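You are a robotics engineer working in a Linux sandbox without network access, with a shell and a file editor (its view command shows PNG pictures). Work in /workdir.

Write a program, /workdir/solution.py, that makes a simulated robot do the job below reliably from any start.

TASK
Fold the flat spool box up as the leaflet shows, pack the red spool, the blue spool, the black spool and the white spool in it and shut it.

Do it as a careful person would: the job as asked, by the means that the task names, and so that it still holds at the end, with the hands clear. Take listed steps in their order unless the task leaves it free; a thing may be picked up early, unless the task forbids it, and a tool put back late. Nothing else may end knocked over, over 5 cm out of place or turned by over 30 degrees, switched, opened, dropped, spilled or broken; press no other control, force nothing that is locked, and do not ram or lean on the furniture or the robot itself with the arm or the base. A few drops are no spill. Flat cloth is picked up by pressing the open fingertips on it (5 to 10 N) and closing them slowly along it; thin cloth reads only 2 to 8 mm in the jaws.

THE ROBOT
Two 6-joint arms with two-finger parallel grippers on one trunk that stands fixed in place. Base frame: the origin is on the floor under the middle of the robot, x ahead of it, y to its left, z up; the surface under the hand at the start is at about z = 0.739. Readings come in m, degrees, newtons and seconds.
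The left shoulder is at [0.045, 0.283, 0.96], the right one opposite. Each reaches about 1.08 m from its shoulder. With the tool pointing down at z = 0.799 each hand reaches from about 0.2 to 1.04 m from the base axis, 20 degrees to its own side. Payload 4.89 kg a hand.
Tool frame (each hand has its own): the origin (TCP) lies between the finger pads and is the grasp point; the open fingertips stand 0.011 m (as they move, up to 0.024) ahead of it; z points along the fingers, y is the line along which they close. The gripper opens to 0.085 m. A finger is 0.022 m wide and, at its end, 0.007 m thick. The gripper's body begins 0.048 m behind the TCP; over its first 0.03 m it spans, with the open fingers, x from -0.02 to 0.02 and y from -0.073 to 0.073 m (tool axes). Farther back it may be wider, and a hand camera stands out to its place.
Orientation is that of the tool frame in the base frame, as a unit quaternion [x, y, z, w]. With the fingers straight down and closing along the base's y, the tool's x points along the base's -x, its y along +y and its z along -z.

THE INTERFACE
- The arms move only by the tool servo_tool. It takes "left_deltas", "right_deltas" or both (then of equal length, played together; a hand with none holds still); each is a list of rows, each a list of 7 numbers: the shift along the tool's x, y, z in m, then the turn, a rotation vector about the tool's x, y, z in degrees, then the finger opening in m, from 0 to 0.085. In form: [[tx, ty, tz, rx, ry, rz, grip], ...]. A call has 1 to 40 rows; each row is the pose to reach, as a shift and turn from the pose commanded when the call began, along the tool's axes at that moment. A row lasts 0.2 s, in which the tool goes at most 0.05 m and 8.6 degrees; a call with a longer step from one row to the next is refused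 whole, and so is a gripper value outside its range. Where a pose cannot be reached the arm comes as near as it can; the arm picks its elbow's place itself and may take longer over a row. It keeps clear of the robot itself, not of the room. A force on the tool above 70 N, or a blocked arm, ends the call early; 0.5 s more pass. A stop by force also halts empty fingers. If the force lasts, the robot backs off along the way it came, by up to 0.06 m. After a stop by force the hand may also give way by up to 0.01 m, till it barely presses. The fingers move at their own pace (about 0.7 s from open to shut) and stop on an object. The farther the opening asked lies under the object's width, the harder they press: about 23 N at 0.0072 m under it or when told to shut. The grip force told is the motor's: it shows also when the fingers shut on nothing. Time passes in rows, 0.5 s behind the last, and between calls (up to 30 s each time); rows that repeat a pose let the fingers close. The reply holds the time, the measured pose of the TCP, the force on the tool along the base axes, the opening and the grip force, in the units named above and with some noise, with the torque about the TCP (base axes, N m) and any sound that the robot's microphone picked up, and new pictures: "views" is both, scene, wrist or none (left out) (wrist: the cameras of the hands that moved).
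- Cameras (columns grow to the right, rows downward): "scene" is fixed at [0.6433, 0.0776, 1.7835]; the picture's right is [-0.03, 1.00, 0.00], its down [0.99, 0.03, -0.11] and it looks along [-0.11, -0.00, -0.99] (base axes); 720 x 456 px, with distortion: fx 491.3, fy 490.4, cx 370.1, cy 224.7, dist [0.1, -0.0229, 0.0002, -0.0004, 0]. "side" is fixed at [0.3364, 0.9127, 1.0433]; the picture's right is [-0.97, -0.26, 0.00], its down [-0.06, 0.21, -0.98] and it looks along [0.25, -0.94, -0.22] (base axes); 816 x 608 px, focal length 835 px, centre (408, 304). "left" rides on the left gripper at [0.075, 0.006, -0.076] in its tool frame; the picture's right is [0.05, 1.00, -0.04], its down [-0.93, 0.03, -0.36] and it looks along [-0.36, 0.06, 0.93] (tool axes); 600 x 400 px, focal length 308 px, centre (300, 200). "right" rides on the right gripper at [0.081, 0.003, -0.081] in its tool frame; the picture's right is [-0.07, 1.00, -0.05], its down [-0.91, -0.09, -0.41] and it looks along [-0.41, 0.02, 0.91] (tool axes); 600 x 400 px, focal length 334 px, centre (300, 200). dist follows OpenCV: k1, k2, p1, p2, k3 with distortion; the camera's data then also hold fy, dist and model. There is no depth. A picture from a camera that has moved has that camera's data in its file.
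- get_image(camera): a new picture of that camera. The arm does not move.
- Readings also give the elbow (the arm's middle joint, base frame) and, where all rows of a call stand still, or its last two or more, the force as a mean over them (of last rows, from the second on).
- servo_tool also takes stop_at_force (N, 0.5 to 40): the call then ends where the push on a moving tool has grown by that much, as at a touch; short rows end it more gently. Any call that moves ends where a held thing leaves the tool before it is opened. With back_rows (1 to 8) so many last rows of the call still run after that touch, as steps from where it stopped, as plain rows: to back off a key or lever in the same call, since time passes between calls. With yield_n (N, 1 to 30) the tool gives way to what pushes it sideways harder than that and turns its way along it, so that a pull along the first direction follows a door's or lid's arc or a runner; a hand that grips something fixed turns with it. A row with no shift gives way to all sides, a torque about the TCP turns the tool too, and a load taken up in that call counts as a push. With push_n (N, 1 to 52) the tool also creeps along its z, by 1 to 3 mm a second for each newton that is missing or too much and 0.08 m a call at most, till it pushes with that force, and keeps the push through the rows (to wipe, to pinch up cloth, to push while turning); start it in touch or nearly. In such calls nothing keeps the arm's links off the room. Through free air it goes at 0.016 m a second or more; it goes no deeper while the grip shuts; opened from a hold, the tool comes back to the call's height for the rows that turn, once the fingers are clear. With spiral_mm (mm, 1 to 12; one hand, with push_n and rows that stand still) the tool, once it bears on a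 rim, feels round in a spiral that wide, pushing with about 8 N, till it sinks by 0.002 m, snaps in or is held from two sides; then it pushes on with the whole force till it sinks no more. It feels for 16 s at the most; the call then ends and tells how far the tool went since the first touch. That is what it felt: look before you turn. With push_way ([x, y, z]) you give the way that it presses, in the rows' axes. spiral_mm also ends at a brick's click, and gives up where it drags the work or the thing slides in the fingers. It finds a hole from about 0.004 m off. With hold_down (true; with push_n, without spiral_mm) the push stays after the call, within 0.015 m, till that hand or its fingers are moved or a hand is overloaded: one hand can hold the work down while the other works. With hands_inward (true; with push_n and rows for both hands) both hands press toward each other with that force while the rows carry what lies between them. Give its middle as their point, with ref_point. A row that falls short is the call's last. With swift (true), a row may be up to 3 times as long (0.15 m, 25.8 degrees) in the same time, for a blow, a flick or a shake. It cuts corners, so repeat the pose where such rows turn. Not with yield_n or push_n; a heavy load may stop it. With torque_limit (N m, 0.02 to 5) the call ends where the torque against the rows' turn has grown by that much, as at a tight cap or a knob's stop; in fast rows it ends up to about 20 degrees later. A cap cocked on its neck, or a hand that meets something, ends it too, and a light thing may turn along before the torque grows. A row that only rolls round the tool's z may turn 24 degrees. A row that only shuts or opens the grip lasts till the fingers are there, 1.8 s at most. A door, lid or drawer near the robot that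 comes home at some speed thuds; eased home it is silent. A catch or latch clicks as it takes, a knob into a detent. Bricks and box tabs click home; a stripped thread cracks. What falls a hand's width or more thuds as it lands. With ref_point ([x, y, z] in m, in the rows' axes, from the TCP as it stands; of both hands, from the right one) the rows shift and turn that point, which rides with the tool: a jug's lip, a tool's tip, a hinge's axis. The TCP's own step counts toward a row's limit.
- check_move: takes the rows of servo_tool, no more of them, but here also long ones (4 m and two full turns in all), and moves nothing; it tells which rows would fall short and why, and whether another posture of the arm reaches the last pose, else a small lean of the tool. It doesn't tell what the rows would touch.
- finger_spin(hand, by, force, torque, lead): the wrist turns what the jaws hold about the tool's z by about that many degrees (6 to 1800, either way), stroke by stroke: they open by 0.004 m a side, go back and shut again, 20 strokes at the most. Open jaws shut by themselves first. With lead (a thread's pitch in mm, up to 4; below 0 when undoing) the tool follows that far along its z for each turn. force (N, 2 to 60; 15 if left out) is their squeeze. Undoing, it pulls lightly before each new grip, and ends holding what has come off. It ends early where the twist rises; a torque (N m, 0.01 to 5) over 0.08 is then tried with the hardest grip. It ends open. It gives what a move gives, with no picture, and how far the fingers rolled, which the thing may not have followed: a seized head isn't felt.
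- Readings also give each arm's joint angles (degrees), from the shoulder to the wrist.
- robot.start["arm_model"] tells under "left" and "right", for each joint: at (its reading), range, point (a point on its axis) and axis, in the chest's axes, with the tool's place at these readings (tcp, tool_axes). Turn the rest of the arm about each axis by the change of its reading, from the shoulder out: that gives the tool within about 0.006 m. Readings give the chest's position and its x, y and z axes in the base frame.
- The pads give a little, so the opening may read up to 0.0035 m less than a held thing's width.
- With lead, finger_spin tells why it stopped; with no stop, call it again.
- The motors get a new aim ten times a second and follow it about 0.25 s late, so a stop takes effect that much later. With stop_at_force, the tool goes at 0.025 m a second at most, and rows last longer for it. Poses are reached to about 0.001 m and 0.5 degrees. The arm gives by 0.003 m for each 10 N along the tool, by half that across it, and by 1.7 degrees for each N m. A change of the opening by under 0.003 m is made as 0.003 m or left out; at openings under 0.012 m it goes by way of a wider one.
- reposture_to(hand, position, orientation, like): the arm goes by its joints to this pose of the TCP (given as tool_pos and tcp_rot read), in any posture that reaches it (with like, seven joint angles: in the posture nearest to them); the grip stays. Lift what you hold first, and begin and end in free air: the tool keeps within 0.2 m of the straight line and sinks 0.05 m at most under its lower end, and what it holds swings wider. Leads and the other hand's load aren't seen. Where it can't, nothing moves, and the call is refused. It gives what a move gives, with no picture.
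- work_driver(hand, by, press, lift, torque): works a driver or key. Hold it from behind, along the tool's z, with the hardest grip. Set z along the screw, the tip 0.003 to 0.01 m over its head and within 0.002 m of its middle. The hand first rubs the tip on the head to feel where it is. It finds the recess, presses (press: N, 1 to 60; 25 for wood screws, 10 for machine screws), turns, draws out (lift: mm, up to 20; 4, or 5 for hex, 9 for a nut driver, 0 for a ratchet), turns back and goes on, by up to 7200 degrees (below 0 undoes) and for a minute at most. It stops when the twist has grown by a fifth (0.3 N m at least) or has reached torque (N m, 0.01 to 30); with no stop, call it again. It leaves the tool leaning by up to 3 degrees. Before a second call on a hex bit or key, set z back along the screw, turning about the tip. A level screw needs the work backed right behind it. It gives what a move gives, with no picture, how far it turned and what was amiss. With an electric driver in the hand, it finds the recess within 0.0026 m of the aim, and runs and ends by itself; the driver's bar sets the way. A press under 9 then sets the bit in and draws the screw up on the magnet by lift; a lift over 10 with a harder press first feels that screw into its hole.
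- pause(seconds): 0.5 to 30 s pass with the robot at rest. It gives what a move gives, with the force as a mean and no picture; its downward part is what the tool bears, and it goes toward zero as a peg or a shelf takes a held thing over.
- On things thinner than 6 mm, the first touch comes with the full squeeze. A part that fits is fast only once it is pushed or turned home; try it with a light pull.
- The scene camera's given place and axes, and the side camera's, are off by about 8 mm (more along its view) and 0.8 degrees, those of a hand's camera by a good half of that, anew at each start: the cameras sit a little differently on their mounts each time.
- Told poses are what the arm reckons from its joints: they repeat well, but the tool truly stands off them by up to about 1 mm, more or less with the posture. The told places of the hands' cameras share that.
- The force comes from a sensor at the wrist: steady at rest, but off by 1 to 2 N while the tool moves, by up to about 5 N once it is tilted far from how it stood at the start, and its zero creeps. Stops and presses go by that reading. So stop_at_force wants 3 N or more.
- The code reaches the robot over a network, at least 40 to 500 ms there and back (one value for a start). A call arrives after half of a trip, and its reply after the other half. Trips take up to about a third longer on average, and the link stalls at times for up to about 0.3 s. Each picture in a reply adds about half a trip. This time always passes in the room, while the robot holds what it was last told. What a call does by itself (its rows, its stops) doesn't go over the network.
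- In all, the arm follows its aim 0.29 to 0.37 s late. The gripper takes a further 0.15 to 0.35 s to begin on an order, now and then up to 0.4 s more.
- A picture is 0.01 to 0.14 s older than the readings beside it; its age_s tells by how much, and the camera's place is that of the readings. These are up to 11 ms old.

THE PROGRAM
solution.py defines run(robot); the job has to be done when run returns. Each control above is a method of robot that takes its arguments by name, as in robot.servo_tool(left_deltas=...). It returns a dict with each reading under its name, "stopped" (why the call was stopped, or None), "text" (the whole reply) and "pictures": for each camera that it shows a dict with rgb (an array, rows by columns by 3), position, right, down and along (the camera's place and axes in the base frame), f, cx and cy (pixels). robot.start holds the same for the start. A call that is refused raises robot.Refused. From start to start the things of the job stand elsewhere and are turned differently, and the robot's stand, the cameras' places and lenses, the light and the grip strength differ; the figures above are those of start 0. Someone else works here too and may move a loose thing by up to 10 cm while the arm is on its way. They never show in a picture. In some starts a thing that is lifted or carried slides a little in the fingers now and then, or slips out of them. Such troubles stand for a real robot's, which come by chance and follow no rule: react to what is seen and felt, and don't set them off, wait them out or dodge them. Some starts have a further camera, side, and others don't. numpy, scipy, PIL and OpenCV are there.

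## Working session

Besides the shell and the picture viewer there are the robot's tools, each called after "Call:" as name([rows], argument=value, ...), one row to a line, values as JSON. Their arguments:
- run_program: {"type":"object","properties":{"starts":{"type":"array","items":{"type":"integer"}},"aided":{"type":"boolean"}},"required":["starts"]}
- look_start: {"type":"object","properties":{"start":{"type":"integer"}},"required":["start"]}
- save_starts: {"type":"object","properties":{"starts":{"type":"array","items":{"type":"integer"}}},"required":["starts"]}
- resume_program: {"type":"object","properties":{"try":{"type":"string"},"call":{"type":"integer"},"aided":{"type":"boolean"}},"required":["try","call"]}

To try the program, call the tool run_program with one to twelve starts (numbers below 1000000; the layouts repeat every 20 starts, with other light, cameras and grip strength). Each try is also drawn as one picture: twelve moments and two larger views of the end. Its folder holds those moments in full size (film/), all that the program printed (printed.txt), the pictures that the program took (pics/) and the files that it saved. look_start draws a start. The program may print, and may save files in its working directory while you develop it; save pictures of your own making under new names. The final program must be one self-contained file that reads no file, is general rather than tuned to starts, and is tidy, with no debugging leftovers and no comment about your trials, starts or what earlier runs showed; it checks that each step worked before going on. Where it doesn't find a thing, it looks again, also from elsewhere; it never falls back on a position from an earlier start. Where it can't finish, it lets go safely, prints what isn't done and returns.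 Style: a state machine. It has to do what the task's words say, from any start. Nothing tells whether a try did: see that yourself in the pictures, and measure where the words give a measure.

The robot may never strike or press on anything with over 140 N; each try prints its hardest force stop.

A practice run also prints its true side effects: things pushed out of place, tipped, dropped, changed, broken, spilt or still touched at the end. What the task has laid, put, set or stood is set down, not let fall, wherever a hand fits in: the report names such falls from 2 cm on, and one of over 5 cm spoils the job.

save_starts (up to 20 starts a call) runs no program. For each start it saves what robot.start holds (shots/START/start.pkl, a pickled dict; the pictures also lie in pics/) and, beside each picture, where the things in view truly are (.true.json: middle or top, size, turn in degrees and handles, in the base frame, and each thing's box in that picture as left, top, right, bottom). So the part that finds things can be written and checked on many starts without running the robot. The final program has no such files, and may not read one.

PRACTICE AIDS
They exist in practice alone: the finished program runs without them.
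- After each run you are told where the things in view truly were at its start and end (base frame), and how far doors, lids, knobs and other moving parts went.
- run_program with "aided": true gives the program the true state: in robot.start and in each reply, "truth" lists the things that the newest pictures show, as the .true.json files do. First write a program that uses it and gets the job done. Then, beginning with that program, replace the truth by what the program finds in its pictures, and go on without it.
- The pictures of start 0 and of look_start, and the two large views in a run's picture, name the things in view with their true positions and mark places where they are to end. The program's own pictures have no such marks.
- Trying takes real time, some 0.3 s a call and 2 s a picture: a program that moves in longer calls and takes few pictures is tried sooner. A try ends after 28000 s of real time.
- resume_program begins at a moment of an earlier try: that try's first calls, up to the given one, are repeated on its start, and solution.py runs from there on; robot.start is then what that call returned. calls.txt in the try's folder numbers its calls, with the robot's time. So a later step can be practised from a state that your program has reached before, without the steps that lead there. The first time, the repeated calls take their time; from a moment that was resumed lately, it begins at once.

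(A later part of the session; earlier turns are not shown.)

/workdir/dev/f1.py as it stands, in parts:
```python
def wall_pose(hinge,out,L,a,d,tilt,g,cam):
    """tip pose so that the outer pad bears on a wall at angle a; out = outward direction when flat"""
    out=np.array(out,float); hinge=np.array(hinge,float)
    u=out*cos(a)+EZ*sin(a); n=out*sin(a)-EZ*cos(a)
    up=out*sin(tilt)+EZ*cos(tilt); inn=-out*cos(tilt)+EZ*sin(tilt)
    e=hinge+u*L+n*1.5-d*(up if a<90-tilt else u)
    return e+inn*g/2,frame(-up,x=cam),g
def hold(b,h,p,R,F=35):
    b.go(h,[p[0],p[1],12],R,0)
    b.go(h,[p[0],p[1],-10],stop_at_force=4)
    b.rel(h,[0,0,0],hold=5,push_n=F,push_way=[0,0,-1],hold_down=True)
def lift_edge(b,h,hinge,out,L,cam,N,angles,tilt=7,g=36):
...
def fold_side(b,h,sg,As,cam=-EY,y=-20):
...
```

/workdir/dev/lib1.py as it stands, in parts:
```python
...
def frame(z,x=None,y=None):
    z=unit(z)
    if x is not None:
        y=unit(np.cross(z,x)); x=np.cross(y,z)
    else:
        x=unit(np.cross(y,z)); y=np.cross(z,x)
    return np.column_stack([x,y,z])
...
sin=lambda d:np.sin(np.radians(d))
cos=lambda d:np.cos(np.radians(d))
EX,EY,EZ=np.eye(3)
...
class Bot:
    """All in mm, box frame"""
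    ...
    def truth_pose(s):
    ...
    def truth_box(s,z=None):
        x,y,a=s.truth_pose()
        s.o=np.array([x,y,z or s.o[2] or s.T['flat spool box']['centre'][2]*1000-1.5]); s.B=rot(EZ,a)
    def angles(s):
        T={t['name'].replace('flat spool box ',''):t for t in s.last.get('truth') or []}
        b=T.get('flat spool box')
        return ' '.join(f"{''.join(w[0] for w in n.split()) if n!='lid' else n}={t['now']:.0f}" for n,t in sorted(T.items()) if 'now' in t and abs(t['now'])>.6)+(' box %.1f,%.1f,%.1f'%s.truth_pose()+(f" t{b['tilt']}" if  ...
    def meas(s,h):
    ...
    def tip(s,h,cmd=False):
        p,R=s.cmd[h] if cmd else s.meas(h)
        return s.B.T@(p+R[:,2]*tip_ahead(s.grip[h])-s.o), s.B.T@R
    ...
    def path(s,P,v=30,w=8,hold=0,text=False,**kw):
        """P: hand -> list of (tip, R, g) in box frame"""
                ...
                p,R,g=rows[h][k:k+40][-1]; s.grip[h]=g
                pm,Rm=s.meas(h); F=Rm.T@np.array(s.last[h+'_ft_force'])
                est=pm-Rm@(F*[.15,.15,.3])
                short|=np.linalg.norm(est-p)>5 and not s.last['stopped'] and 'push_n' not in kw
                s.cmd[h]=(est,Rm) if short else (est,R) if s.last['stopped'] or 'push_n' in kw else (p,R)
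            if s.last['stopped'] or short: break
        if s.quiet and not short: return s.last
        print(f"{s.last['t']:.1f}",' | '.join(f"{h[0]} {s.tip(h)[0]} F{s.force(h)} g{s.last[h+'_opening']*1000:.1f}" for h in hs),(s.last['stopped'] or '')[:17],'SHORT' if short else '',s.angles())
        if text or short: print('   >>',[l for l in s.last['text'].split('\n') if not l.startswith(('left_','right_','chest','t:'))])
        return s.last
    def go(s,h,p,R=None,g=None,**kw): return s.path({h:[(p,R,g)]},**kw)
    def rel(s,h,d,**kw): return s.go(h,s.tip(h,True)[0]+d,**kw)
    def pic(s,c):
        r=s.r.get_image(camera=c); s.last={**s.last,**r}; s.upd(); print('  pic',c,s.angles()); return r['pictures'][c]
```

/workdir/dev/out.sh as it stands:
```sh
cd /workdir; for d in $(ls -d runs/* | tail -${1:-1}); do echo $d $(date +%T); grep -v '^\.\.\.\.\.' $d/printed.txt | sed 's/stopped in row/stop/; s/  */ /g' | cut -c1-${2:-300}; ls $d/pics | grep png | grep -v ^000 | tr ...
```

Call:
run_program(starts=[0,10], aided=true)

```text
start 0: the program ran to its end; ended at 96 s after 36 calls; force stops 0; side effects: reel box is still touched; picture: runs/009_start0/film.png
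truly, at the start (base frame, m): flat spool box middle [0.633, 0.008, 0.741], turned -13.0 degrees; red spool middle [0.571, 0.399, 0.751], turned -99.0 degrees; flat spool box inside top [0.633, 0.01, 0.742], turned -13.0 degrees; blue spool middle [0.74, -0.238, 0.751], turned 87.0 degrees; black spool middle [0.503, 0.286, 0.751], turned -131.0 degrees; white spool middle [0.525, -0.241, 0.751], turned -79.0 degrees; flat spool box inner wall middle [0.598, -0.139, 0.741], turned to 0.0 degrees (shut 90.0, open 0.0); flat spool box wall top middle [0.603, -0.117, 0.741], turned to 0.0 degrees (shut 90.0, open 0.0); flat spool box front wall middle [0.609, -0.095, 0.741], turned to -0.0 degrees (shut 90.0, open 0.0); flat spool box right front ear middle [0.707, -0.119, 0.741], turned to 0.0 degrees (shut 90.0, open 0.0); flat spool box left lid wing middle [0.592, 0.234, 0.741], turned to 0.0 degrees (shut 90.0, open 0.0); flat spool box left back ear middle [0.559, 0.134, 0.741], turned to 0.0 degrees (shut 90.0, open 0.0); flat spool box left front ear middle [0.51, -0.073, 0.741], turned to 0.0 degrees (shut 90.0, open 0.0); flat spool box right side middle [0.732, -0.015, 0.741], turned to 0.0 degrees (shut 90.0, open 0.0); flat spool box lid middle [0.68, 0.21, 0.741], turned to 0.0 degrees (shut 90.0, open 0.0); flat spool box back wall middle [0.657, 0.112, 0.741], turned to -0.0 degrees (shut 90.0, open 0.0)
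truly, at the end (base frame, m): flat spool box middle [0.636, 0.008, 0.741], turned -13.0 degrees; red spool middle [0.571, 0.399, 0.751], turned -99.0 degrees; flat spool box inside top [0.637, 0.01, 0.742], turned -13.0 degrees; blue spool middle [0.74, -0.238, 0.751], turned 87.0 degrees; black spool middle [0.503, 0.286, 0.751], turned -131.0 degrees; white spool middle [0.525, -0.241, 0.751], turned -79.0 degrees; flat spool box back wall middle [0.661, 0.112, 0.741], turned to 0.0 degrees (shut 90.0, open 0.0); flat spool box right side middle [0.72, -0.012, 0.76], turned to 76.3 degrees (shut 90.0, open 0.0); flat spool box right back ear middle [0.748, 0.09, 0.759], turned to -9.2 degrees (shut 90.0, open 0.0); flat spool box left back ear middle [0.567, 0.128, 0.76], turned to -37.7 degrees (shut 90.0, open 0.0); flat spool box left side middle [0.557, 0.027, 0.76], turned to 91.0 degrees (shut 90.0, open 0.0); flat spool box right front ear middle [0.699, -0.117, 0.759], turned to -9.2 degrees (shut 90.0, open 0.0); flat spool box lid middle [0.684, 0.21, 0.741], turned to -0.0 degrees (shut 90.0, open 0.0); flat spool box front wall middle [0.612, -0.095, 0.741], turned to 0.0 degrees (shut 90.0, open 0.0); flat spool box wall top middle [0.606, -0.118, 0.741], turned to -0.0 degrees (shut 90.0, open 0.0); flat spool box left lid wing middle [0.595, 0.233, 0.741], turned to -0.0 degrees (shut 90.0, open 0.0)
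truly, parts that move: flat spool box inner wall turns from 90 (shut) to 0 (open) degrees: 0 at the start, 0 to 0 on the way, -0 at the end; flat spool box wall top turns from 90 (shut) to 0 (open) degrees: 0 at the start, 0 to 0 on the way, -0 at the end; flat spool box front wall turns from 90 (shut) to 0 (open) degrees: -0 at the start, -0 to -0 on the way, 0 at the end; flat spool box right front ear turns from 90 (shut) to 0 (open) degrees: 0 at the start, -20.5 to 0 on the way, -9.2 at the end; flat spool box left lid wing turns from 90 (shut) to 0 (open) degrees: 0 at the start, 0 to 0 on the way, -0 at the end; flat spool box left back ear turns from 90 (shut) to 0 (open) degrees: 0 at the start, -75.5 to 0.1 on the way, -37.7 at the end; flat spool box left front ear turns from 90 (shut) to 0 (open) degrees: 0 at the start, -75.5 to 0 on the way, -37.7 at the end; flat spool box right side turns from 90 (shut) to 0 (open) degrees: 0 at the start, 0 to 144.2 on the way, 76.3 at the end
..............................................................................................................................................................................................................................................................................................................................................................................................................................................................................................................................................................................................................................................................................................................................................................................................................................................................................................................................................................................................................................................................................................................................................................................................................................................................................................................................................................................................................................................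.....................................................................................................................................................................................................................................................................................................................................................................................................................................................................................................................................................................................................................................................................................................................................................................................................................................................................................................................................................................................................................................................................................................................................................

start 10: the program ran to its end; ended at 92 s after 36 calls; force stops 0; side effects: reel box is still touched; picture: runs/009_start10/film.png
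truly, at the start (base frame, m): flat spool box middle [0.605, -0.076, 0.745], turned 4.0 degrees; red spool middle [0.582, 0.312, 0.755], turned -46.0 degrees; flat spool box inside top [0.605, -0.074, 0.747], turned 4.0 degrees; blue spool middle [0.504, -0.378, 0.755], turned -70.0 degrees; black spool middle [0.702, -0.356, 0.755], turned -160.0 degrees; white spool middle [0.849, 0.16, 0.755], turned -143.0 degrees; flat spool box inner wall middle [0.617, -0.227, 0.745], turned to 0.0 degrees (shut 90.0, open 0.0); flat spool box wall top middle [0.615, -0.205, 0.745], turned to 0.0 degrees (shut 90.0, open 0.0); flat spool box left lid wing middle [0.497, 0.126, 0.745], turned to 0.0 degrees (shut 90.0, open 0.0); flat spool box lid middle [0.589, 0.131, 0.745], turned to 0.0 degrees (shut 90.0, open 0.0); flat spool box left front ear middle [0.513, -0.191, 0.745], turned to 0.0 degrees (shut 90.0, open 0.0); flat spool box lid flap middle [0.582, 0.227, 0.745], turned to 0.0 degrees (shut 90.0, open 0.0); flat spool box front wall middle [0.614, -0.182, 0.745], turned to -0.0 degrees (shut 90.0, open 0.0); flat spool box back wall middle [0.597, 0.03, 0.745], turned to -0.0 degrees (shut 90.0, open 0.0); flat spool box left back ear middle [0.497, 0.021, 0.745], turned to 0.0 degrees (shut 90.0, open 0.0); flat spool box right lid wing middle [0.68, 0.14, 0.745], turned to 0.0 degrees (shut 90.0, open 0.0)
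truly, at the end (base frame, m): flat spool box middle [0.607, -0.077, 0.745], turned 4.0 degrees; red spool middle [0.582, 0.312, 0.755], turned -46.0 degrees; flat spool box inside top [0.607, -0.075, 0.747], turned 4.0 degrees; blue spool middle [0.504, -0.378, 0.755], turned -70.0 degrees; black spool middle [0.702, -0.356, 0.755], turned -160.0 degrees; white spool middle [0.849, 0.16, 0.755], turned -143.0 degrees; flat spool box back wall middle [0.599, 0.029, 0.745], turned to 0.0 degrees (shut 90.0, open 0.0); flat spool box right side middle [0.694, -0.07, 0.765], turned to 75.8 degrees (shut 90.0, open 0.0); flat spool box right back ear middle [0.689, 0.035, 0.763], turned to -9.0 degrees (shut 90.0, open 0.0); flat spool box left back ear middle [0.505, 0.017, 0.765], turned to -37.3 degrees (shut 90.0, open 0.0); flat spool box left side middle [0.526, -0.083, 0.765], turned to 90.3 degrees (shut 90.0, open 0.0); flat spool box right front ear middle [0.705, -0.177, 0.763], turned to -9.0 degrees (shut 90.0, open 0.0); flat spool box lid middle [0.592, 0.13, 0.746], turned to -0.0 degrees (shut 90.0, open 0.0); flat spool box front wall middle [0.616, -0.183, 0.746], turned to -0.0 degrees (shut 90.0, open 0.0); flat spool box wall top middle [0.617, -0.205, 0.746], turned to -0.0 degrees (shut 90.0, open 0.0); flat spool box right lid wing middle [0.683, 0.14, 0.746], turned to 0.0 degrees (shut 90.0, open 0.0)
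truly, parts that move: flat spool box inner wall turns from 90 (shut) to 0 (open) degrees: 0 at the start, 0 to 0 on the way, -0 at the end; flat spool box wall top turns from 90 (shut) to 0 (open) degrees: 0 at the start, 0 to 0 on the way, -0 at the end; flat spool box left lid wing turns from 90 (shut) to 0 (open) degrees: 0 at the start, 0 to 0 on the way, 0 at the end; flat spool box lid turns from 90 (shut) to 0 (open) degrees: 0 at the start, 0 to 0 on the way, -0 at the end; flat spool box left front ear turns from 90 (shut) to 0 (open) degrees: 0 at the start, -75.8 to 0 on the way, -37.3 at the end; flat spool box lid flap turns from 90 (shut) to 0 (open) degrees: 0 at the start, 0 to 0 on the way, 0 at the end; flat spool box front wall turns from 90 (shut) to 0 (open) degrees: -0 at the start, -0 to -0 on the way, -0 at the end; flat spool box back wall turns from 90 (shut) to 0 (open) degrees: -0 at the start, -0 to -0 on the way, 0 at the end
....................................................................................................................................................................................................................................................................................................................................................................................................................................................................................................................................................................................................................................................................................................................................................................................................................................................................................................................................................................................................................................................................................................................................................................................................................................................................................................................................................................................................................................................................................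...............................................................................................................................................................................................................................................................................................................................................................................................................................................................................................................................................................................................................................................................................................................................................................................................................................................................................................................................................................................................................................................................................................................
```

```bash
sh /workdir/dev/out.sh 2
```

```text
runs/009_start0 08:09:17
4.8 l [ -0. 200.4 150. ] F[-0.6 -1. -0.3] g0.0 | r [ -99.7 -129.8 100.4] F[ 0.2 -0.4 -0.2] g40.5 box 633.0,8.4,-13.2
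7.2 l [ 0.3 55.3 11.7] F[-0.4 -1.3 -0.3] g0.0 box 633.0,8.4,-13.2
8.8 l [ 0.1 55.4 4. ] F[ 0.3 -1.3 1.4] g0.0 stop 1 box 633.0,8.4,-13.2
11.0 l [ 0.2 55.4 2.6] F[-9.9 -1.5 34.8] g0.0 box 633.1,8.4,-13.3
13.6 r [-105. -19.8 12.8] F[0.2 0.3 0.9] g40.0 box 633.2,8.4,-13.3
15.3 r [-105. -19.8 2.6] F[-0.1 0.1 0.8] g40.5 stop 1 box 633.2,8.4,-13.3
17.6 r [-96.9 -20.2 2.1] F[-16.1 -1.6 3.6] g43.5 box 634.3,8.3,-13.1
20.2 r [-89.8 -21. 21.9] F[-11.9 -1.8 0.4] g42.4 ls=31 box 635.9,7.8,-12.8
23.3 r [-99.1 -20.2 11.2] F[0.5 0. 0. ] g40.5 ls=12 box 636.4,7.7,-12.8
25.7 r [-102. -20.1 11.7] F[0.2 0.2 0.3] g40.5 ls=12 box 636.5,7.7,-12.7
29.7 r [-72.4 -19.7 35.5] F[-6.8 -0.1 2. ] g42.1 ls=70 box 637.1,7.7,-12.8
33.0 r [-52.6 -19.6 36.9] F[-4.8 0.3 1. ] g41.6 ls=107 box 637.3,7.7,-12.7
35.9 r [-86.5 -20.4 31.9] F[0.3 0.5 0.8] g40.5 ls=55 box 637.3,7.7,-12.7
39.2 r [-43.4 -20.3 32.2] F[-5.2 0.3 2. ] g41.6 ls=127 box 637.3,7.7,-12.7
42.1 r [-80.8 -20.4 34. ] F[0.4 0.1 0.8] g40.5 ls=66 box 637.4,7.7,-12.8
45.4 r [-39.3 -19.8 28.8] F[-7.6 0.7 5.2] g42.1 lbe=-4 lfe=-4 ls=137 box 637.4,7.7,-12.8
48.3 r [-75.4 -20.6 34.6] F[0.4 0.7 0.9] g40.5 lbe=-1 lfe=-1 ls=74 box 637.4,7.7,-12.8
51.6 r [-36.1 -19.6 26.5] F[-11. 0.4 13.5] g42.9 lbe=-20 lfe=-20 ls=144 box 637.5,7.7,-12.8
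54.6 r [-70.2 -20.1 35.2] F[0.5 0.5 1.1] g40.5 lbe=-8 lfe=-8 ls=80 box 637.5,7.7,-12.8
58.0 r [-34.7 -19.7 23.8] F[-11. -1.6 19.1] g42.9 lbe=-36 lfe=-36 ls=149 box 637.7,7.7,-12.8
60.9 r [-67.8 -20.1 36. ] F[ 0.7 -0. 1. ] g40.5 lbe=-25 lfe=-25 ls=85 box 637.8,7.7,-12.9
65.0 r [-33.4 -20.1 18.7] F[-10. -2.7 16.1] g42.9 lbe=-76 lfe=-76 ls=160 box 637.9,7.7,-12.8
67.9 r [-66. -20.3 37.1] F[0.1 0.5 0.9] g40.5 lbe=-38 lfe=-38 ls=91 box 637.9,7.7,-12.8
69.2 r [-66.3 -20.5 86.3] F[0.5 0.8 0.3] g40.5 lbe=-38 lfe=-38 ls=91 box 637.9,7.7,-12.9
72.3 r [108.5 -20.3 13.7] F[-0.1 -0.1 0.5] g40.5 lbe=-38 ls=91 box 637.9,7.7,-12.9
74.0 r [109.2 -20.2 2.6] F[-0.3 0.4 1.8] g40.5 stop 1 lbe=-38 ls=91 box 637.9,7.7,-12.9
77.0 r [ 98.1 -21.4 3.6] F[14.1 -0.6 0.5] g43.5 lbe=-38 ls=91 rs=2 box 637.0,7.9,-13.1
79.5 r [ 90.6 -21.5 23.9] F[11.3 -1.3 -0.3] g43.2 lbe=-38 ls=91 rs=34 box 636.3,8.0,-13.3
81.8 r [100.1 -20.5 10.8] F[-0.5 0.4 -0.1] g40.5 lbe=-38 ls=91 rs=12 box 636.2,8.0,-13.3
83.4 r [102.2 -18.9 9.8] F[-0.3 -0.1 0. ] g40.5 lbe=-38 ls=91 rs=12 box 636.1,8.1,-13.4
87.3 r [ 72.9 -19.5 33.5] F[ 5.8 0.1 -0.4] g42.1 lbe=-38 ls=91 rs=69 box 636.2,8.0,-13.3
90.6 r [ 39.5 -19.6 23.7] F[10.3 -1.7 15.6] g43.2 lbe=-38 ls=91 rbe=-20 rfe=-20 rs=144 box 636.1,8.0,-13.3
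93.5 r [ 69.4 -18.9 33.3] F[-0.8 0.1 0.3] g40.5 lbe=-38 ls=91 rbe=-9 rfe=-9 rs=76 box 636.1,8.0,-13.3
94.9 r [ 69.2 -19.5 83.2] F[-0.5 -0.1 -0.1] g40.5 lbe=-38 ls=91 rbe=-9 rfe=-9 rs=76 box 636.0,8.1,-13.4
 pic side lbe=-38 ls=91 rbe=-9 rfe=-9 rs=76 box 636.0,8.1,-13.4
 pic right lbe=-38 ls=91 rbe=-9 rfe=-9 rs=76 box 636.0,8.1,-13.4
001_scene.png 049_side.png 050_right.png 36 95.5 s get_image
runs/009_start10 08:09:17
4.4 l [ -0.2 200. 150.4] F[-2. 1.1 1.5] g0.0 | r [-100.4 -129.6 100.2] F[0. 0.4 0. ] g40.1 box 605.3,-75.9,4.5
6.8 l [ 0.1 54.5 11.5] F[-1.6 1.6 1. ] g0.0 box 605.4,-76.0,4.4
8.3 l [ 0.3 55. 5.2] F[-1. 0.5 2.6] g0.0 stop 1 box 605.4,-76.0,4.4
10.3 l [ 0.4 55.1 3.5] F[-9.7 5. 34.1] g0.0 box 605.4,-76.0,4.4
12.7 r [-105.7 -19.4 12.8] F[-0.3 -0.3 -0.3] g40.1 box 605.5,-75.9,4.4
14.2 r [-105.3 -19.1 2.9] F[0.8 0.2 1.5] g40.1 stop 1 box 605.6,-75.9,4.3
17.3 r [-97.1 -19.6 2.1] F[-14.9 -2.9 4.4] g42.8 box 606.5,-76.0,4.4
19.7 r [-91.1 -20.2 21.4] F[-13. -1.7 -0.4] g42.4 ls=30 box 607.6,-76.0,4.9
22.7 r [-99.8 -20. 11.2] F[ 0.7 0.1 -0.5] g45.6 ls=12 box 608.1,-76.0,4.8
24.1 r [-103.4 -20.6 12.6] F[-0.2 -0.5 -0.7] g40.5 ls=12 box 608.2,-76.0,4.8
27.9 r [-74. -20.7 35.8] F[-6.9 0.4 0.6] g41.6 ls=68 box 608.6,-76.1,4.9
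31.2 r [-53.6 -20.8 37.6] F[-5.5 0.1 1.6] g41.2 ls=106 box 608.6,-76.1,4.9
34.0 r [-87.6 -20.4 32.5] F[ 0.4 -0.1 -0.1] g40.5 ls=54 box 608.6,-76.1,4.9
37.2 r [-44.3 -21. 33.2] F[-5.2 -0.3 1.9] g41.2 ls=125 box 608.6,-76.1,4.9
40.0 r [-81.2 -20.7 34.5] F[ 0.2 -0.5 -0.4] g40.5 ls=65 box 608.6,-76.1,4.9
43.3 r [-39.5 -20.8 29.5] F[-6.7 -2. 5. ] g41.6 lbe=-4 lfe=-4 ls=136 box 608.6,-76.1,4.9
46.1 r [-76.5 -20.5 35.8] F[ 0.1 -0.1 -0.3] g40.5 lbe=-1 lfe=-1 ls=73 box 608.7,-76.1,4.9
49.3 r [-36.7 -20.7 26.5] F[-9.1 -2.2 13.2] g42.0 lbe=-20 lfe=-20 ls=144 box 608.7,-76.1,4.9
52.1 r [-71.5 -20.6 36.3] F[-0. -0.3 -0.3] g40.5 lbe=-8 lfe=-8 ls=79 box 608.8,-76.1,4.9
55.3 r [-35.8 -20.5 23.7] F[-11.7 -2.2 17.1] g42.4 lbe=-35 lfe=-35 ls=149 box 608.8,-76.1,4.9
58.1 r [-68.7 -20.3 37.1] F[-0.4 -0.3 -0.6] g40.5 lbe=-22 lfe=-22 ls=84 box 608.8,-76.1,4.9
62.0 r [-35.4 -20.2 17.6] F[-11.2 -0.9 15.3] g42.0 lbe=-76 lfe=-76 ls=160 box 609.0,-76.1,4.8
64.9 r [-67.2 -20.4 37.9] F[ 0.2 0.7 -0.6] g40.1 lbe=-37 lfe=-37 ls=90 box 609.0,-76.1,4.8
66.9 r [-66.3 -20.3 86.8] F[-0.6 -0.2 -0.5] g40.1 lbe=-37 lfe=-37 ls=90 box 609.0,-76.1,4.9
70.0 r [108.7 -21.3 13.3] F[0.3 0.4 0.3] g40.1 lbe=-37 ls=90 box 609.0,-76.1,4.9
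71.6 r [109.4 -21.1 2.4] F[0.1 0.3 0.6] g40.1 stop 1 lbe=-37 ls=90 box 609.0,-76.1,4.9
73.8 r [ 98.4 -21.3 3.1] F[15. -0.8 0.7] g42.8 lbe=-37 ls=90 rs=2 box 608.3,-76.5,4.6
76.4 r [ 87.2 -20.9 22.9] F[0.1 0.4 0.2] g40.1 lbe=-37 ls=90 rs=9 box 607.6,-76.7,4.4
78.6 r [101.1 -21.4 10.3] F[-0.2 0.7 0.2] g40.1 lbe=-37 ls=90 rs=8 box 607.6,-76.7,4.4
80.0 r [103.2 -19.4 10. ] F[-0.7 0.8 1.6] g40.1 lbe=-37 ls=90 rs=8 box 607.6,-76.6,4.3
83.8 r [ 74.3 -20.3 34.3] F[6.2 0.6 1.3] g41.2 lbe=-37 ls=90 rs=68 box 607.6,-76.7,4.4
87.0 r [ 39.9 -19.9 23.8] F[10.2 -0.8 15.1] g42.4 lbe=-37 ls=90 rbe=-20 rfe=-20 rs=144 box 607.5,-76.7,4.4
89.9 r [ 70.2 -20. 33.8] F[0.1 0.8 0.3] g40.1 lbe=-37 ls=90 rbe=-9 rfe=-9 rs=76 box 607.5,-76.7,4.4
91.1 r [ 70.6 -19.8 84.5] F[-0.1 0.8 0. ] g40.1 lbe=-37 ls=90 rbe=-9 rfe=-9 rs=76 box 607.5,-76.6,4.3
 pic side lbe=-37 ls=90 rbe=-9 rfe=-9 rs=76 box 607.5,-76.6,4.3
 pic right lbe=-37 ls=90 rbe=-9 rfe=-9 rs=76 box 607.5,-76.6,4.3
001_scene.png 049_side.png 050_right.png 36 91.6 s get_image
```

```bash
cd /workdir
cat >> dev/f1.py <<'E'
def fold_ear(b,h,sg,sy,s,G=14):
    us=np.array([sg*cos(s),0,sin(s)]); ni=np.array([-sg*sin(s),0,cos(s)])
    H=np.array([sg*81.7,sy*83.25,1.5])+us*21
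    R=frame(-us,x=sy*EY); g=27
    P=lambda p,q,g=g,up=0:(H+sy*EY*p+ni*(q-g/2)+us*up,R,g)
    b.path({h:[P(32,-22,up=40),P(32,-22)]})
    b.path({h:[P(32,-5),P(28,8),P(20,17),P(12,20),P(-5,20),P(-19,20)]},v=6,hold=1)
    b.path({h:[P(-19,G-1.5,G)]},hold=4)
    b.path({h:[P(-19,20),P(-19,20),P(20,20),P(24,20),P(24,20,up=40)]},v=10)
def raise_front(b,h):
    hinge=np.array([0,-86.65,1.5]); out=-EY; cam=-EX; L=83
    lift_edge(b,h,hinge,out,L,cam,11,np.arange(2.5,31,2.5),tilt=6,g=40)
    p=b.tip(h,True)[0]
    b.path({h:[(p+out*6-EZ*15,),(p+out*11-EZ*26,),(p+out*20-EZ*26,)]},v=5); b.truth_box()
    def W(a,d=None): return wall_pose(hinge,out,L,a,np.interp(a,[30,70],[6,20]) if d is None else d,20,40,cam)
    p,R_,g=W(9); b.path({h:[(p+out*5+EZ*3,R_),(p+out*5,)]})
    b.path({h:[W(a) for a in np.linspace(9,70,13)]+[W(72,35),W(76,50)]},hold=2)
    b.path({h:[W(a,52) for a in (80,85,90,95)]},hold=2)
    b.path({h:[W(a,d) for a,d in ((85,50),(75,45),(65,25),(55,15),(45,10),(35,10))]},hold=2)
def roll(b,h):
    g=34; R=frame(-EZ,x=-EX)
    # y,z of the inner finger's pad edge
    P=lambda y,z,g=g:([0,y-g/2,z],R,g)
    b.rel(h,[0,-5,45]); b.path({h:[P(-172,90),P(-172,42)]})
    b.path({h:[P(-86.65-83*cos(a)-13,1.5+83*sin(a)-14) for a in np.linspace(42,90,9)]},hold=1)
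    for f in (20,40,60,75,90):
        # f: turn of the inner wall from upright
        t=min(f,90); c=np.array([-86.65+6.7*sin(t),40.35+6.7*cos(t)])
        k=c+28*np.array([sin(f),cos(f)])+1.5*np.array([-cos(f),sin(f)])
        b.path({h:[P(k[0]-7,k[1])]},v=4,hold=1)
    y=k[0]-7
    for z in (35,28,21,14): b.path({h:[P(y,z)]},v=4,hold=1)
    b.pic('side')
    for g in (26,20,15,12,6): b.path({h:[P(-88.2+max(g,9.7)/2+g/2,14,g)]},hold=3,text=True)
    b.path({h:[P(-88.2+4.85+3,10,6)]},hold=3,text=True)
    b.path({h:[P(-88.2+4.85+15,12,30)]},hold=3,text=True)
    b.rel(h,[0,0,60])
E
python3 - <<'E'
s=open('/workdir/dev/lib1.py').read()
s=s.replace("""        if text or short: print('   >>',[l for l in s.last['text'].split('\\n') if not l.startswith(('left_','right_','chest','t:'))])""","""        X=[l for l in s.last['text'].split('\\n') if not l.startswith(('left_','right_','chest','t:','left joints','right joints','stopped in row'))]
        if X: print('   >>',X)""")
open('/workdir/dev/lib1.py','w').write(s)
E
cat > dev/e2.py <<'E'
def run(robot):
    b=Bot(robot); b.truth_box(); b.quiet=True
    L=frame([0,-sin(25),-cos(25)],x=[-1,0,0])
    R=frame([0,0,-1],x=[0,-1,0])
    b.path({'left':[([0,200,150],L,0),([0,200,150],L,0)],'right':[([-50,-200,150],frame([0,0,-1],x=[-1,0,0]),85),([-100,-130,100],R,40)]},views='scene')
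    hold(b,'left',[0,55],L)
    fold_side(b,'right',-1,(150,))
    fold_side(b,'right',1,(150,))
    b.go('right',[0,-160,120],R,views='both')
    b.quiet=False
    b.truth_box()
    fold_ear(b,'right',1,-1,75)
    fold_ear(b,'right',-1,-1,75)
    b.pic('side')
    raise_front(b,'right')
    b.pic('side')
    roll(b,'right')
    b.pic('side');b.pic('right')
    print('.'*3000)
E
cat dev/lib1.py dev/f1.py dev/e2.py > solution.py
```

```text
(no output)
```

Call:
run_program(starts=[10], aided=true)

```text
start 10: the program ran to its end; ended at 145 s after 67 calls; force stops 0; side effects: reel box is still touched; picture: runs/010_start10/film.png
truly, at the start (base frame, m): flat spool box middle [0.605, -0.076, 0.745], turned 4.0 degrees; red spool middle [0.582, 0.312, 0.755], turned -46.0 degrees; flat spool box inside top [0.605, -0.074, 0.747], turned 4.0 degrees; blue spool middle [0.504, -0.378, 0.755], turned -70.0 degrees; black spool middle [0.702, -0.356, 0.755], turned -160.0 degrees; white spool middle [0.849, 0.16, 0.755], turned -143.0 degrees; flat spool box inner wall middle [0.617, -0.227, 0.745], turned to 0.0 degrees (shut 90.0, open 0.0); flat spool box wall top middle [0.615, -0.205, 0.745], turned to 0.0 degrees (shut 90.0, open 0.0); flat spool box left lid wing middle [0.497, 0.126, 0.745], turned to 0.0 degrees (shut 90.0, open 0.0); flat spool box lid middle [0.589, 0.131, 0.745], turned to 0.0 degrees (shut 90.0, open 0.0); flat spool box left front ear middle [0.513, -0.191, 0.745], turned to 0.0 degrees (shut 90.0, open 0.0); flat spool box lid flap middle [0.582, 0.227, 0.745], turned to 0.0 degrees (shut 90.0, open 0.0); flat spool box front wall middle [0.614, -0.182, 0.745], turned to -0.0 degrees (shut 90.0, open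 0.0); flat spool box back wall middle [0.597, 0.03, 0.745], turned to -0.0 degrees (shut 90.0, open 0.0); flat spool box left back ear middle [0.497, 0.021, 0.745], turned to 0.0 degrees (shut 90.0, open 0.0); flat spool box right lid wing middle [0.68, 0.14, 0.745], turned to 0.0 degrees (shut 90.0, open 0.0)
truly, at the end (base frame, m): flat spool box middle [0.608, -0.077, 0.745], turned 4.0 degrees; red spool middle [0.582, 0.312, 0.755], turned -46.0 degrees; flat spool box inside top [0.608, -0.075, 0.747], turned 4.0 degrees; blue spool middle [0.504, -0.378, 0.755], turned -70.0 degrees; black spool middle [0.702, -0.356, 0.755], turned -160.0 degrees; white spool middle [0.849, 0.16, 0.755], turned -143.0 degrees; flat spool box back wall middle [0.6, 0.029, 0.745], turned to 0.0 degrees (shut 90.0, open 0.0); flat spool box left front ear middle [0.548, -0.166, 0.772], turned to 86.9 degrees (shut 90.0, open 0.0); flat spool box right front ear middle [0.679, -0.157, 0.772], turned to 85.6 degrees (shut 90.0, open 0.0); flat spool box front wall middle [0.616, -0.183, 0.746], turned to 1.9 degrees (shut 90.0, open 0.0); flat spool box right back ear middle [0.688, 0.035, 0.764], turned to -0.8 degrees (shut 90.0, open 0.0); flat spool box left back ear middle [0.511, 0.022, 0.763], turned to -0.8 degrees (shut 90.0, open 0.0); flat spool box wall top middle [0.617, -0.205, 0.747], turned to -1.1 degrees (shut 90.0, open 0.0); flat spool box right side middle [0.696, -0.07, 0.764], turned to 70.0 degrees (shut 90.0, open 0.0); flat spool box left side middle [0.519, -0.083, 0.764], turned to 68.3 degrees (shut 90.0, open 0.0); flat spool box inner wall middle [0.619, -0.228, 0.747], turned to -0.7 degrees (shut 90.0, open 0.0)
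truly, parts that move: flat spool box inner wall turns from 90 (shut) to 0 (open) degrees: 0 at the start, -0.7 to 0 on the way, -0.7 at the end; flat spool box wall top turns from 90 (shut) to 0 (open) degrees: 0 at the start, -1.1 to 0 on the way, -1.1 at the end; flat spool box left lid wing turns from 90 (shut) to 0 (open) degrees: 0 at the start, 0 to 0 on the way, 0 at the end; flat spool box lid turns from 90 (shut) to 0 (open) degrees: 0 at the start, 0 to 0 on the way, -0 at the end; flat spool box left front ear turns from 90 (shut) to 0 (open) degrees: 0 at the start, -10.5 to 161.7 on the way, 86.9 at the end; flat spool box lid flap turns from 90 (shut) to 0 (open) degrees: 0 at the start, 0 to 0 on the way, 0 at the end; flat spool box front wall turns from 90 (shut) to 0 (open) degrees: -0 at the start, -0 to 1.9 on the way, 1.9 at the end; flat spool box back wall turns from 90 (shut) to 0 (open) degrees: -0 at the start, -0 to -0 on the way, 0 at the end
.....................................................................................................................................................................................................................................................................................................................................................................................................................................................................................................................................................................................................................................................................................................................................................................................................................................................................................................................................................................................................................................................................................................................................................................................................................................................................................................................................................................................................................................................................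..............................................................................................................................................................................................................................................................................................................................................................................................................................................................................................................................................................................................................................................................................................................................................................................................................................................................................................................................................................................................................................................................................................................................
```

```bash
sh /workdir/dev/out.sh 1
```

```text
runs/010_start10 08:16:10
62.9 r [ 119.3 -114.3 11.1] F[-0.1 0.6 0.3] g27.2 lbe=-1 ls=73 rbe=-1 rfe=-1 rs=73 box 607.2,-76.7,4.4
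67.3 r [ 78.5 -63.8 22. ] F[ 0.1 -0.5 0.9] g27.2 lbe=-1 ls=73 rbe=-1 rfe=146 rs=71 box 607.4,-76.7,4.3
69.2 r [ 79.9 -63.4 21.7] F[2.5 1.2 1.5] g14.8 lbe=-1 ls=73 rbe=-1 rfe=160 rs=78 box 607.4,-76.7,4.3
72.2 r [ 89.2 -107.5 60.8] F[-0.2 0.1 0.3] g26.8 lbe=-1 ls=73 rbe=-1 rfe=86 rs=70 box 607.4,-76.7,4.3
75.0 r [-123.7 -115.1 11.2] F[-0.4 -0.6 0.5] g26.8 lbe=-1 lfe=-1 ls=73 rbe=-1 rs=70 box 607.4,-76.8,4.3
79.4 r [-83. -64.3 22. ] F[-0.5 -0.6 0.4] g26.8 lbe=-1 lfe=150 ls=70 rbe=-1 rs=70 box 607.4,-76.8,4.3
81.2 r [-83.8 -63.9 21.6] F[-1.2 -0. 0. ] g14.1 lbe=-1 lfe=162 ls=71 rbe=-1 rs=70 box 607.4,-76.8,4.3
84.3 r [ -93.1 -106.5 60.6] F[-0.1 -0.1 -0.8] g26.8 lbe=-1 lfe=87 ls=68 rbe=-1 rs=70 box 607.4,-76.8,4.3
 pic side lbe=-1 lfe=87 ls=68 rbe=-1 rs=70 box 607.4,-76.8,4.3
88.5 r [ -2.4 -153.3 10.3] F[0. 0.5 0.6] g40.1 lbe=-1 lfe=87 ls=68 rbe=-1 rfe=86 rs=70 box 607.4,-76.9,4.2
90.0 r [ -2.9 -153.3 2.5] F[-1.3 1. 2.7] g40.1 stop 1 lbe=-1 lfe=87 ls=68 rbe=-1 rfe=86 rs=70 box 607.4,-76.9,4.2
92.2 r [ -2.1 -148.2 2.3] F[ -0.2 -11.1 1.3] g42.0 lbe=-1 lfe=87 ls=68 rbe=-1 rfe=86 rs=70 box 607.4,-76.7,4.3
95.4 r [ -2.2 -133.3 43.8] F[0.4 0.8 0.4] g40.1 fw=2 iw=-1 lbe=-1 lfe=87 ls=68 rbe=-1 rfe=86 rs=70 wt=-1 box 607.4,-76.4,4.3
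98.2 r [ -2.3 -153.3 17.7] F[0.3 0.9 0.1] g40.1 fw=2 iw=-1 lbe=-1 lfe=87 ls=68 rbe=-1 rfe=86 rs=70 wt=-1 box 607.4,-76.4,4.3
99.6 r [ -0.1 -151.2 15. ] F[0. 1.4 0.5] g40.1 fw=2 iw=-1 lbe=-1 lfe=87 ls=68 rbe=-1 rfe=86 rs=70 wt=-1 box 607.4,-76.4,4.3
103.8 r [ -0.2 -76.2 40.9] F[0.8 1.4 0.8] g40.1 fw=2 iw=-1 lbe=-1 lfe=87 ls=68 rbe=-1 rfe=86 rs=70 wt=-1 box 607.5,-76.4,4.3
105.9 r [ -0.2 -64.7 39.8] F[1. 0.8 1. ] g40.1 fw=2 iw=-1 lbe=-1 lfe=87 ls=68 rbe=-1 rfe=86 rs=70 wt=-1 box 607.5,-76.4,4.3
108.3 r [ -0.5 -131.6 45.7] F[0.7 1.6 0.5] g40.1 fw=2 iw=-1 lbe=-1 lfe=87 ls=68 rbe=-1 rfe=86 rs=70 wt=-1 box 607.5,-76.4,4.3
 pic side fw=2 iw=-1 lbe=-1 lfe=87 ls=68 rbe=-1 rfe=86 rs=70 wt=-1 box 607.5,-76.4,4.3
109.8 r [ -0.2 -136.8 91. ] F[ 0.4 1.5 -0.2] g40.1 fw=2 iw=-1 lbe=-1 lfe=87 ls=68 rbe=-1 rfe=86 rs=70 wt=-1 box 607.5,-76.4,4.3
111.7 r [ -0.6 -187. 42.6] F[-0.2 0.2 0.1] g34.0 fw=2 iw=-1 lbe=-1 lfe=87 ls=68 rbe=-1 rfe=86 rs=70 wt=-1 box 607.5,-76.4,4.3
114.7 r [ -0.6 -114.8 71.1] F[-0.5 0.2 0. ] g34.0 fw=2 iw=-1 lbe=-1 lfe=87 ls=68 rbe=-1 rfe=86 rs=70 wt=-1 box 607.5,-76.6,4.3
116.7 r [ 0.3 -98.6 74. ] F[-0.3 0.6 -0.2] g34.0 fw=2 iw=-1 lbe=-1 lfe=87 ls=68 rbe=-1 rfe=86 rs=70 wt=-1 box 607.5,-76.7,4.3
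118.5 r [ -0.2 -88.2 68.9] F[0.2 0.3 0.2] g34.0 fw=2 iw=-1 lbe=-1 lfe=87 ls=68 rbe=-1 rfe=86 rs=70 wt=-1 box 607.5,-76.7,4.3
120.3 r [ -0.1 -79.5 59.6] F[-0.3 0. 0.3] g34.0 fw=2 iw=-1 lbe=-1 lfe=87 ls=68 rbe=-1 rfe=86 rs=70 wt=-1 box 607.5,-76.7,4.3
122.8 r [ -0.1 -76.2 50.7] F[0.1 0.3 0.1] g34.0 fw=2 iw=-1 lbe=-1 lfe=87 ls=68 rbe=-1 rfe=86 rs=70 wt=-1 box 607.5,-76.7,4.3
124.4 r [ -0.1 -73.9 42. ] F[-0.2 0.4 0.6] g34.0 fw=2 iw=-1 lbe=-1 lfe=87 ls=68 rbe=-1 rfe=86 rs=70 wt=-1 box 607.5,-76.7,4.3
126.7 r [ -0.6 -74.1 35.2] F[0. 0.3 0.1] g34.0 fw=2 iw=-1 lbe=-1 lfe=87 ls=68 rbe=-1 rfe=86 rs=70 wt=-1 box 607.5,-76.7,4.3
128.1 r [ -0.4 -74.1 28.4] F[-0.1 -0.1 0. ] g34.0 fw=2 iw=-1 lbe=-1 lfe=87 ls=68 rbe=-1 rfe=86 rs=70 wt=-1 box 607.5,-76.7,4.3
129.5 r [ -0.5 -73.8 21. ] F[-0.1 0.4 0.2] g34.0 fw=2 iw=-1 lbe=-1 lfe=87 ls=68 rbe=-1 rfe=86 rs=70 wt=-1 box 607.5,-76.7,4.3
130.9 r [ -0.3 -73.8 14.4] F[0. 0.1 0.5] g34.0 fw=2 iw=-1 lbe=-1 lfe=87 ls=68 rbe=-1 rfe=86 rs=70 wt=-1 box 607.5,-76.7,4.3
 pic side fw=2 iw=-1 lbe=-1 lfe=87 ls=68 rbe=-1 rfe=86 rs=70 wt=-1 box 607.5,-76.7,4.3
133.3 r [ -0.7 -73.7 14.3] F[0.2 0.1 0.4] g26.0 fw=2 iw=-1 lbe=-1 lfe=87 ls=68 rbe=-1 rfe=86 rs=70 wt=-1 box 607.5,-76.7,4.3
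134.9 r [ -0.6 -76.7 14.4] F[-0.3 0.8 -0.2] g19.9 fw=2 iw=-1 lbe=-1 lfe=87 ls=68 rbe=-1 rfe=86 rs=70 wt=-1 box 607.5,-76.7,4.3
136.5 r [ -0.1 -78.4 13.6] F[-0.2 0.8 0.2] g14.8 fw=2 iw=-1 lbe=-1 lfe=87 ls=68 rbe=-1 rfe=86 rs=70 wt=-1 box 607.5,-76.7,4.3
138.1 r [ -0.1 -80.6 14.2] F[-0.4 0.8 0.2] g12.0 fw=2 iw=-1 lbe=-1 lfe=87 ls=68 rbe=-1 rfe=86 rs=70 wt=-1 box 607.5,-76.7,4.3
139.8 r [ -0.2 -81.7 14. ] F[-0.3 0.9 0.5] g6.1 fw=2 iw=-1 lbe=-1 lfe=87 ls=68 rbe=-1 rfe=86 rs=70 wt=-1 box 607.6,-76.9,4.2
141.4 r [ -0.8 -81.7 10.3] F[-0.4 0.5 0.2] g6.1 fw=2 iw=-1 lbe=-1 lfe=87 ls=68 rbe=-1 rfe=86 rs=70 wt=-1 box 607.6,-76.9,4.2
143.0 r [ -0.9 -81.6 12.4] F[0.3 0.3 0.2] g30.0 fw=2 iw=-1 lbe=-1 lfe=87 ls=68 rbe=-1 rfe=86 rs=70 wt=-1 box 607.6,-76.9,4.2
144.2 r [ -0.5 -81.7 72. ] F[-0.1 0. 0. ] g30.0 fw=2 iw=-1 lbe=-1 lfe=87 ls=68 rbe=-1 rfe=86 rs=70 wt=-1 box 607.6,-76.9,4.2
 pic side fw=2 iw=-1 lbe=-1 lfe=87 ls=68 rbe=-1 rfe=86 rs=70 wt=-1 box 607.6,-76.9,4.2
 pic right fw=2 iw=-1 lbe=-1 lfe=87 ls=68 rbe=-1 rfe=86 rs=70 wt=-1 box 607.6,-76.9,4.2
001_scene.png 034_right.png 034_scene.png 046_side.png 059_side.png 075_side.png 086_side.png 087_right.png 67 144.7 s get_image
```

```bash
cd /workdir && grep -n ' 8[3-5]\.' runs/010_start10/calls.txt; python3 - <<'E'
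s=open('/workdir/dev/f1.py').read()
s=s.replace("lift_edge(b,h,hinge,out,L,cam,11,np.arange(2.5,31,2.5),tilt=6,g=40)","lift_edge(b,h,hinge-EY*37,out,46,cam,14,np.arange(4,45,4),tilt=6,g=40)")
s=s.replace("[(p+out*6-EZ*15,),(p+out*11-EZ*26,),(p+out*20-EZ*26,)]","[(p+out*7-EZ*10,),(p+out*14-EZ*20,),(p+out*22-EZ*20,)]")
s=s.replace("p,R_,g=W(9); b.path({h:[(p+out*5+EZ*3,R_),(p+out*5,)]})\n    b.path({h:[W(a) for a in np.linspace(9,70,13)]","p,R_,g=W(7); b.path({h:[(p+out*5+EZ*3,R_),(p+out*5,)]})\n    b.path({h:[(W(a)[0]-out*min(6,a/2.5),) for a in np.linspace(7,70,13)]")
open('/workdir/dev/f1.py','w').write(s)
s=open('/workdir/dev/lib1.py').read()
s=s.replace("""        return ' '.join(f"{''.join""","""        old=getattr(s,'old',{}); T={n:t for n,t in T.items() if 'now' in t and abs(t['now']-old.get(n,0))>.9}; s.old={**old,**{n:t['now'] for n,t in T.items()}}
        if b:
            bp=np.array([*s.truth_pose(),b['tilt']])
            if abs(bp-getattr(s,'bp',0)).max()<.5: b=None
            else: s.bp=bp
        return ' '.join(f"{''.join""").replace(" if 'now' in t and abs(t['now'])>.6)",")")
open('/workdir/dev/lib1.py','w').write(s)
E
cat > dev/e2.py <<'E'
def run(robot):
    b=Bot(robot); b.pic('side'); b.truth_box(743.7)
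    raise_front(b,'right')
    b.pic('side')
    roll(b,'right')
    b.pic('side');b.pic('right')
    print('.'*3000)
E
cat dev/lib1.py dev/f1.py dev/e2.py > solution.py
```

```text
33:33 84.3 s servo_tool
34:34 84.5 s get_image
```

Call:
resume_program(try="010_start10", call=34, aided=true)

```text
start 10: the program ran to its end; ended at 143 s after 34 calls; force stops 0; side effects: reel box is still touched; reel box inner is still touched; picture: runs/011_start10/film.png
truly, at the start (base frame, m): flat spool box middle [0.605, -0.076, 0.745], turned 4.0 degrees; red spool middle [0.582, 0.312, 0.755], turned -46.0 degrees; flat spool box inside top [0.605, -0.074, 0.747], turned 4.0 degrees; blue spool middle [0.504, -0.378, 0.755], turned -70.0 degrees; black spool middle [0.702, -0.356, 0.755], turned -160.0 degrees; white spool middle [0.849, 0.16, 0.755], turned -143.0 degrees; flat spool box inner wall middle [0.617, -0.227, 0.745], turned to 0.0 degrees (shut 90.0, open 0.0); flat spool box wall top middle [0.615, -0.205, 0.745], turned to 0.0 degrees (shut 90.0, open 0.0); flat spool box left lid wing middle [0.497, 0.126, 0.745], turned to 0.0 degrees (shut 90.0, open 0.0); flat spool box lid middle [0.589, 0.131, 0.745], turned to 0.0 degrees (shut 90.0, open 0.0); flat spool box left front ear middle [0.513, -0.191, 0.745], turned to 0.0 degrees (shut 90.0, open 0.0); flat spool box lid flap middle [0.582, 0.227, 0.745], turned to 0.0 degrees (shut 90.0, open 0.0); flat spool box front wall middle [0.614, -0.182, 0.745], turned to -0.0 degrees (shut 90.0, open 0.0); flat spool box back wall middle [0.597, 0.03, 0.745], turned to -0.0 degrees (shut 90.0, open 0.0); flat spool box left back ear middle [0.497, 0.021, 0.745], turned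 to 0.0 degrees (shut 90.0, open 0.0); flat spool box right lid wing middle [0.68, 0.14, 0.745], turned to 0.0 degrees (shut 90.0, open 0.0)
truly, at the end (base frame, m): flat spool box middle [0.608, -0.076, 0.745], turned 4.0 degrees; red spool middle [0.582, 0.312, 0.755], turned -46.0 degrees; flat spool box inside top [0.608, -0.075, 0.747], turned 4.0 degrees; blue spool middle [0.504, -0.378, 0.755], turned -70.0 degrees; black spool middle [0.702, -0.356, 0.755], turned -160.0 degrees; white spool middle [0.849, 0.16, 0.755], turned -143.0 degrees; flat spool box inner wall middle [0.615, -0.176, 0.805], turned to 25.4 degrees (shut 90.0, open 0.0); flat spool box back wall middle [0.6, 0.03, 0.746], turned to 0.0 degrees (shut 90.0, open 0.0); flat spool box wall top middle [0.616, -0.182, 0.783], turned to 22.7 degrees (shut 90.0, open 0.0); flat spool box front wall middle [0.615, -0.172, 0.763], turned to 61.0 degrees (shut 90.0, open 0.0); flat spool box left front ear middle [0.55, -0.166, 0.771], turned to 86.9 degrees (shut 90.0, open 0.0); flat spool box right front ear middle [0.679, -0.156, 0.771], turned to 85.6 degrees (shut 90.0, open 0.0); flat spool box right back ear middle [0.687, 0.035, 0.764], turned to -0.8 degrees (shut 90.0, open 0.0); flat spool box left back ear middle [0.512, 0.022, 0.764], turned to -0.8 degrees (shut 90.0, open 0.0); flat spool box right side middle [0.695, -0.07, 0.764], turned to 72.1 degrees (shut 90.0, open 0.0); flat spool box left side middle [0.521, -0.083, 0.764], turned to 72.0 degrees (shut 90.0, open 0.0)
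truly, parts that move: flat spool box inner wall turns from 90 (shut) to 0 (open) degrees: 0 at the start, 0 to 50.5 on the way, 25.4 at the end; flat spool box wall top turns from 90 (shut) to 0 (open) degrees: 0 at the start, 0 to 46.6 on the way, 22.7 at the end; flat spool box left lid wing turns from 90 (shut) to 0 (open) degrees: 0 at the start, 0 to 0 on the way, 0 at the end; flat spool box lid turns from 90 (shut) to 0 (open) degrees: 0 at the start, 0 to 0 on the way, -0 at the end; flat spool box left front ear turns from 90 (shut) to 0 (open) degrees: 0 at the start, -10.5 to 161.7 on the way, 86.9 at the end; flat spool box lid flap turns from 90 (shut) to 0 (open) degrees: 0 at the start, 0 to 0 on the way, 0 at the end; flat spool box front wall turns from 90 (shut) to 0 (open) degrees: -0 at the start, -0 to 99.4 on the way, 61 at the end; flat spool box back wall turns from 90 (shut) to 0 (open) degrees: -0 at the start, -0 to -0 on the way, 0 at the end
.....................................................................................................................................................................................................................................................................................................................................................................................................................................................................................................................................................................................................................................................................................................................................................................................................................................................................................................................................................................................................................................................................................................................................................................................................................................................................................................................................................................................................................................................................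..............................................................................................................................................................................................................................................................................................................................................................................................................................................................................................................................................................................................................................................................................................................................................................................................................................................................................................................................................................................................................................................................................................................................
```

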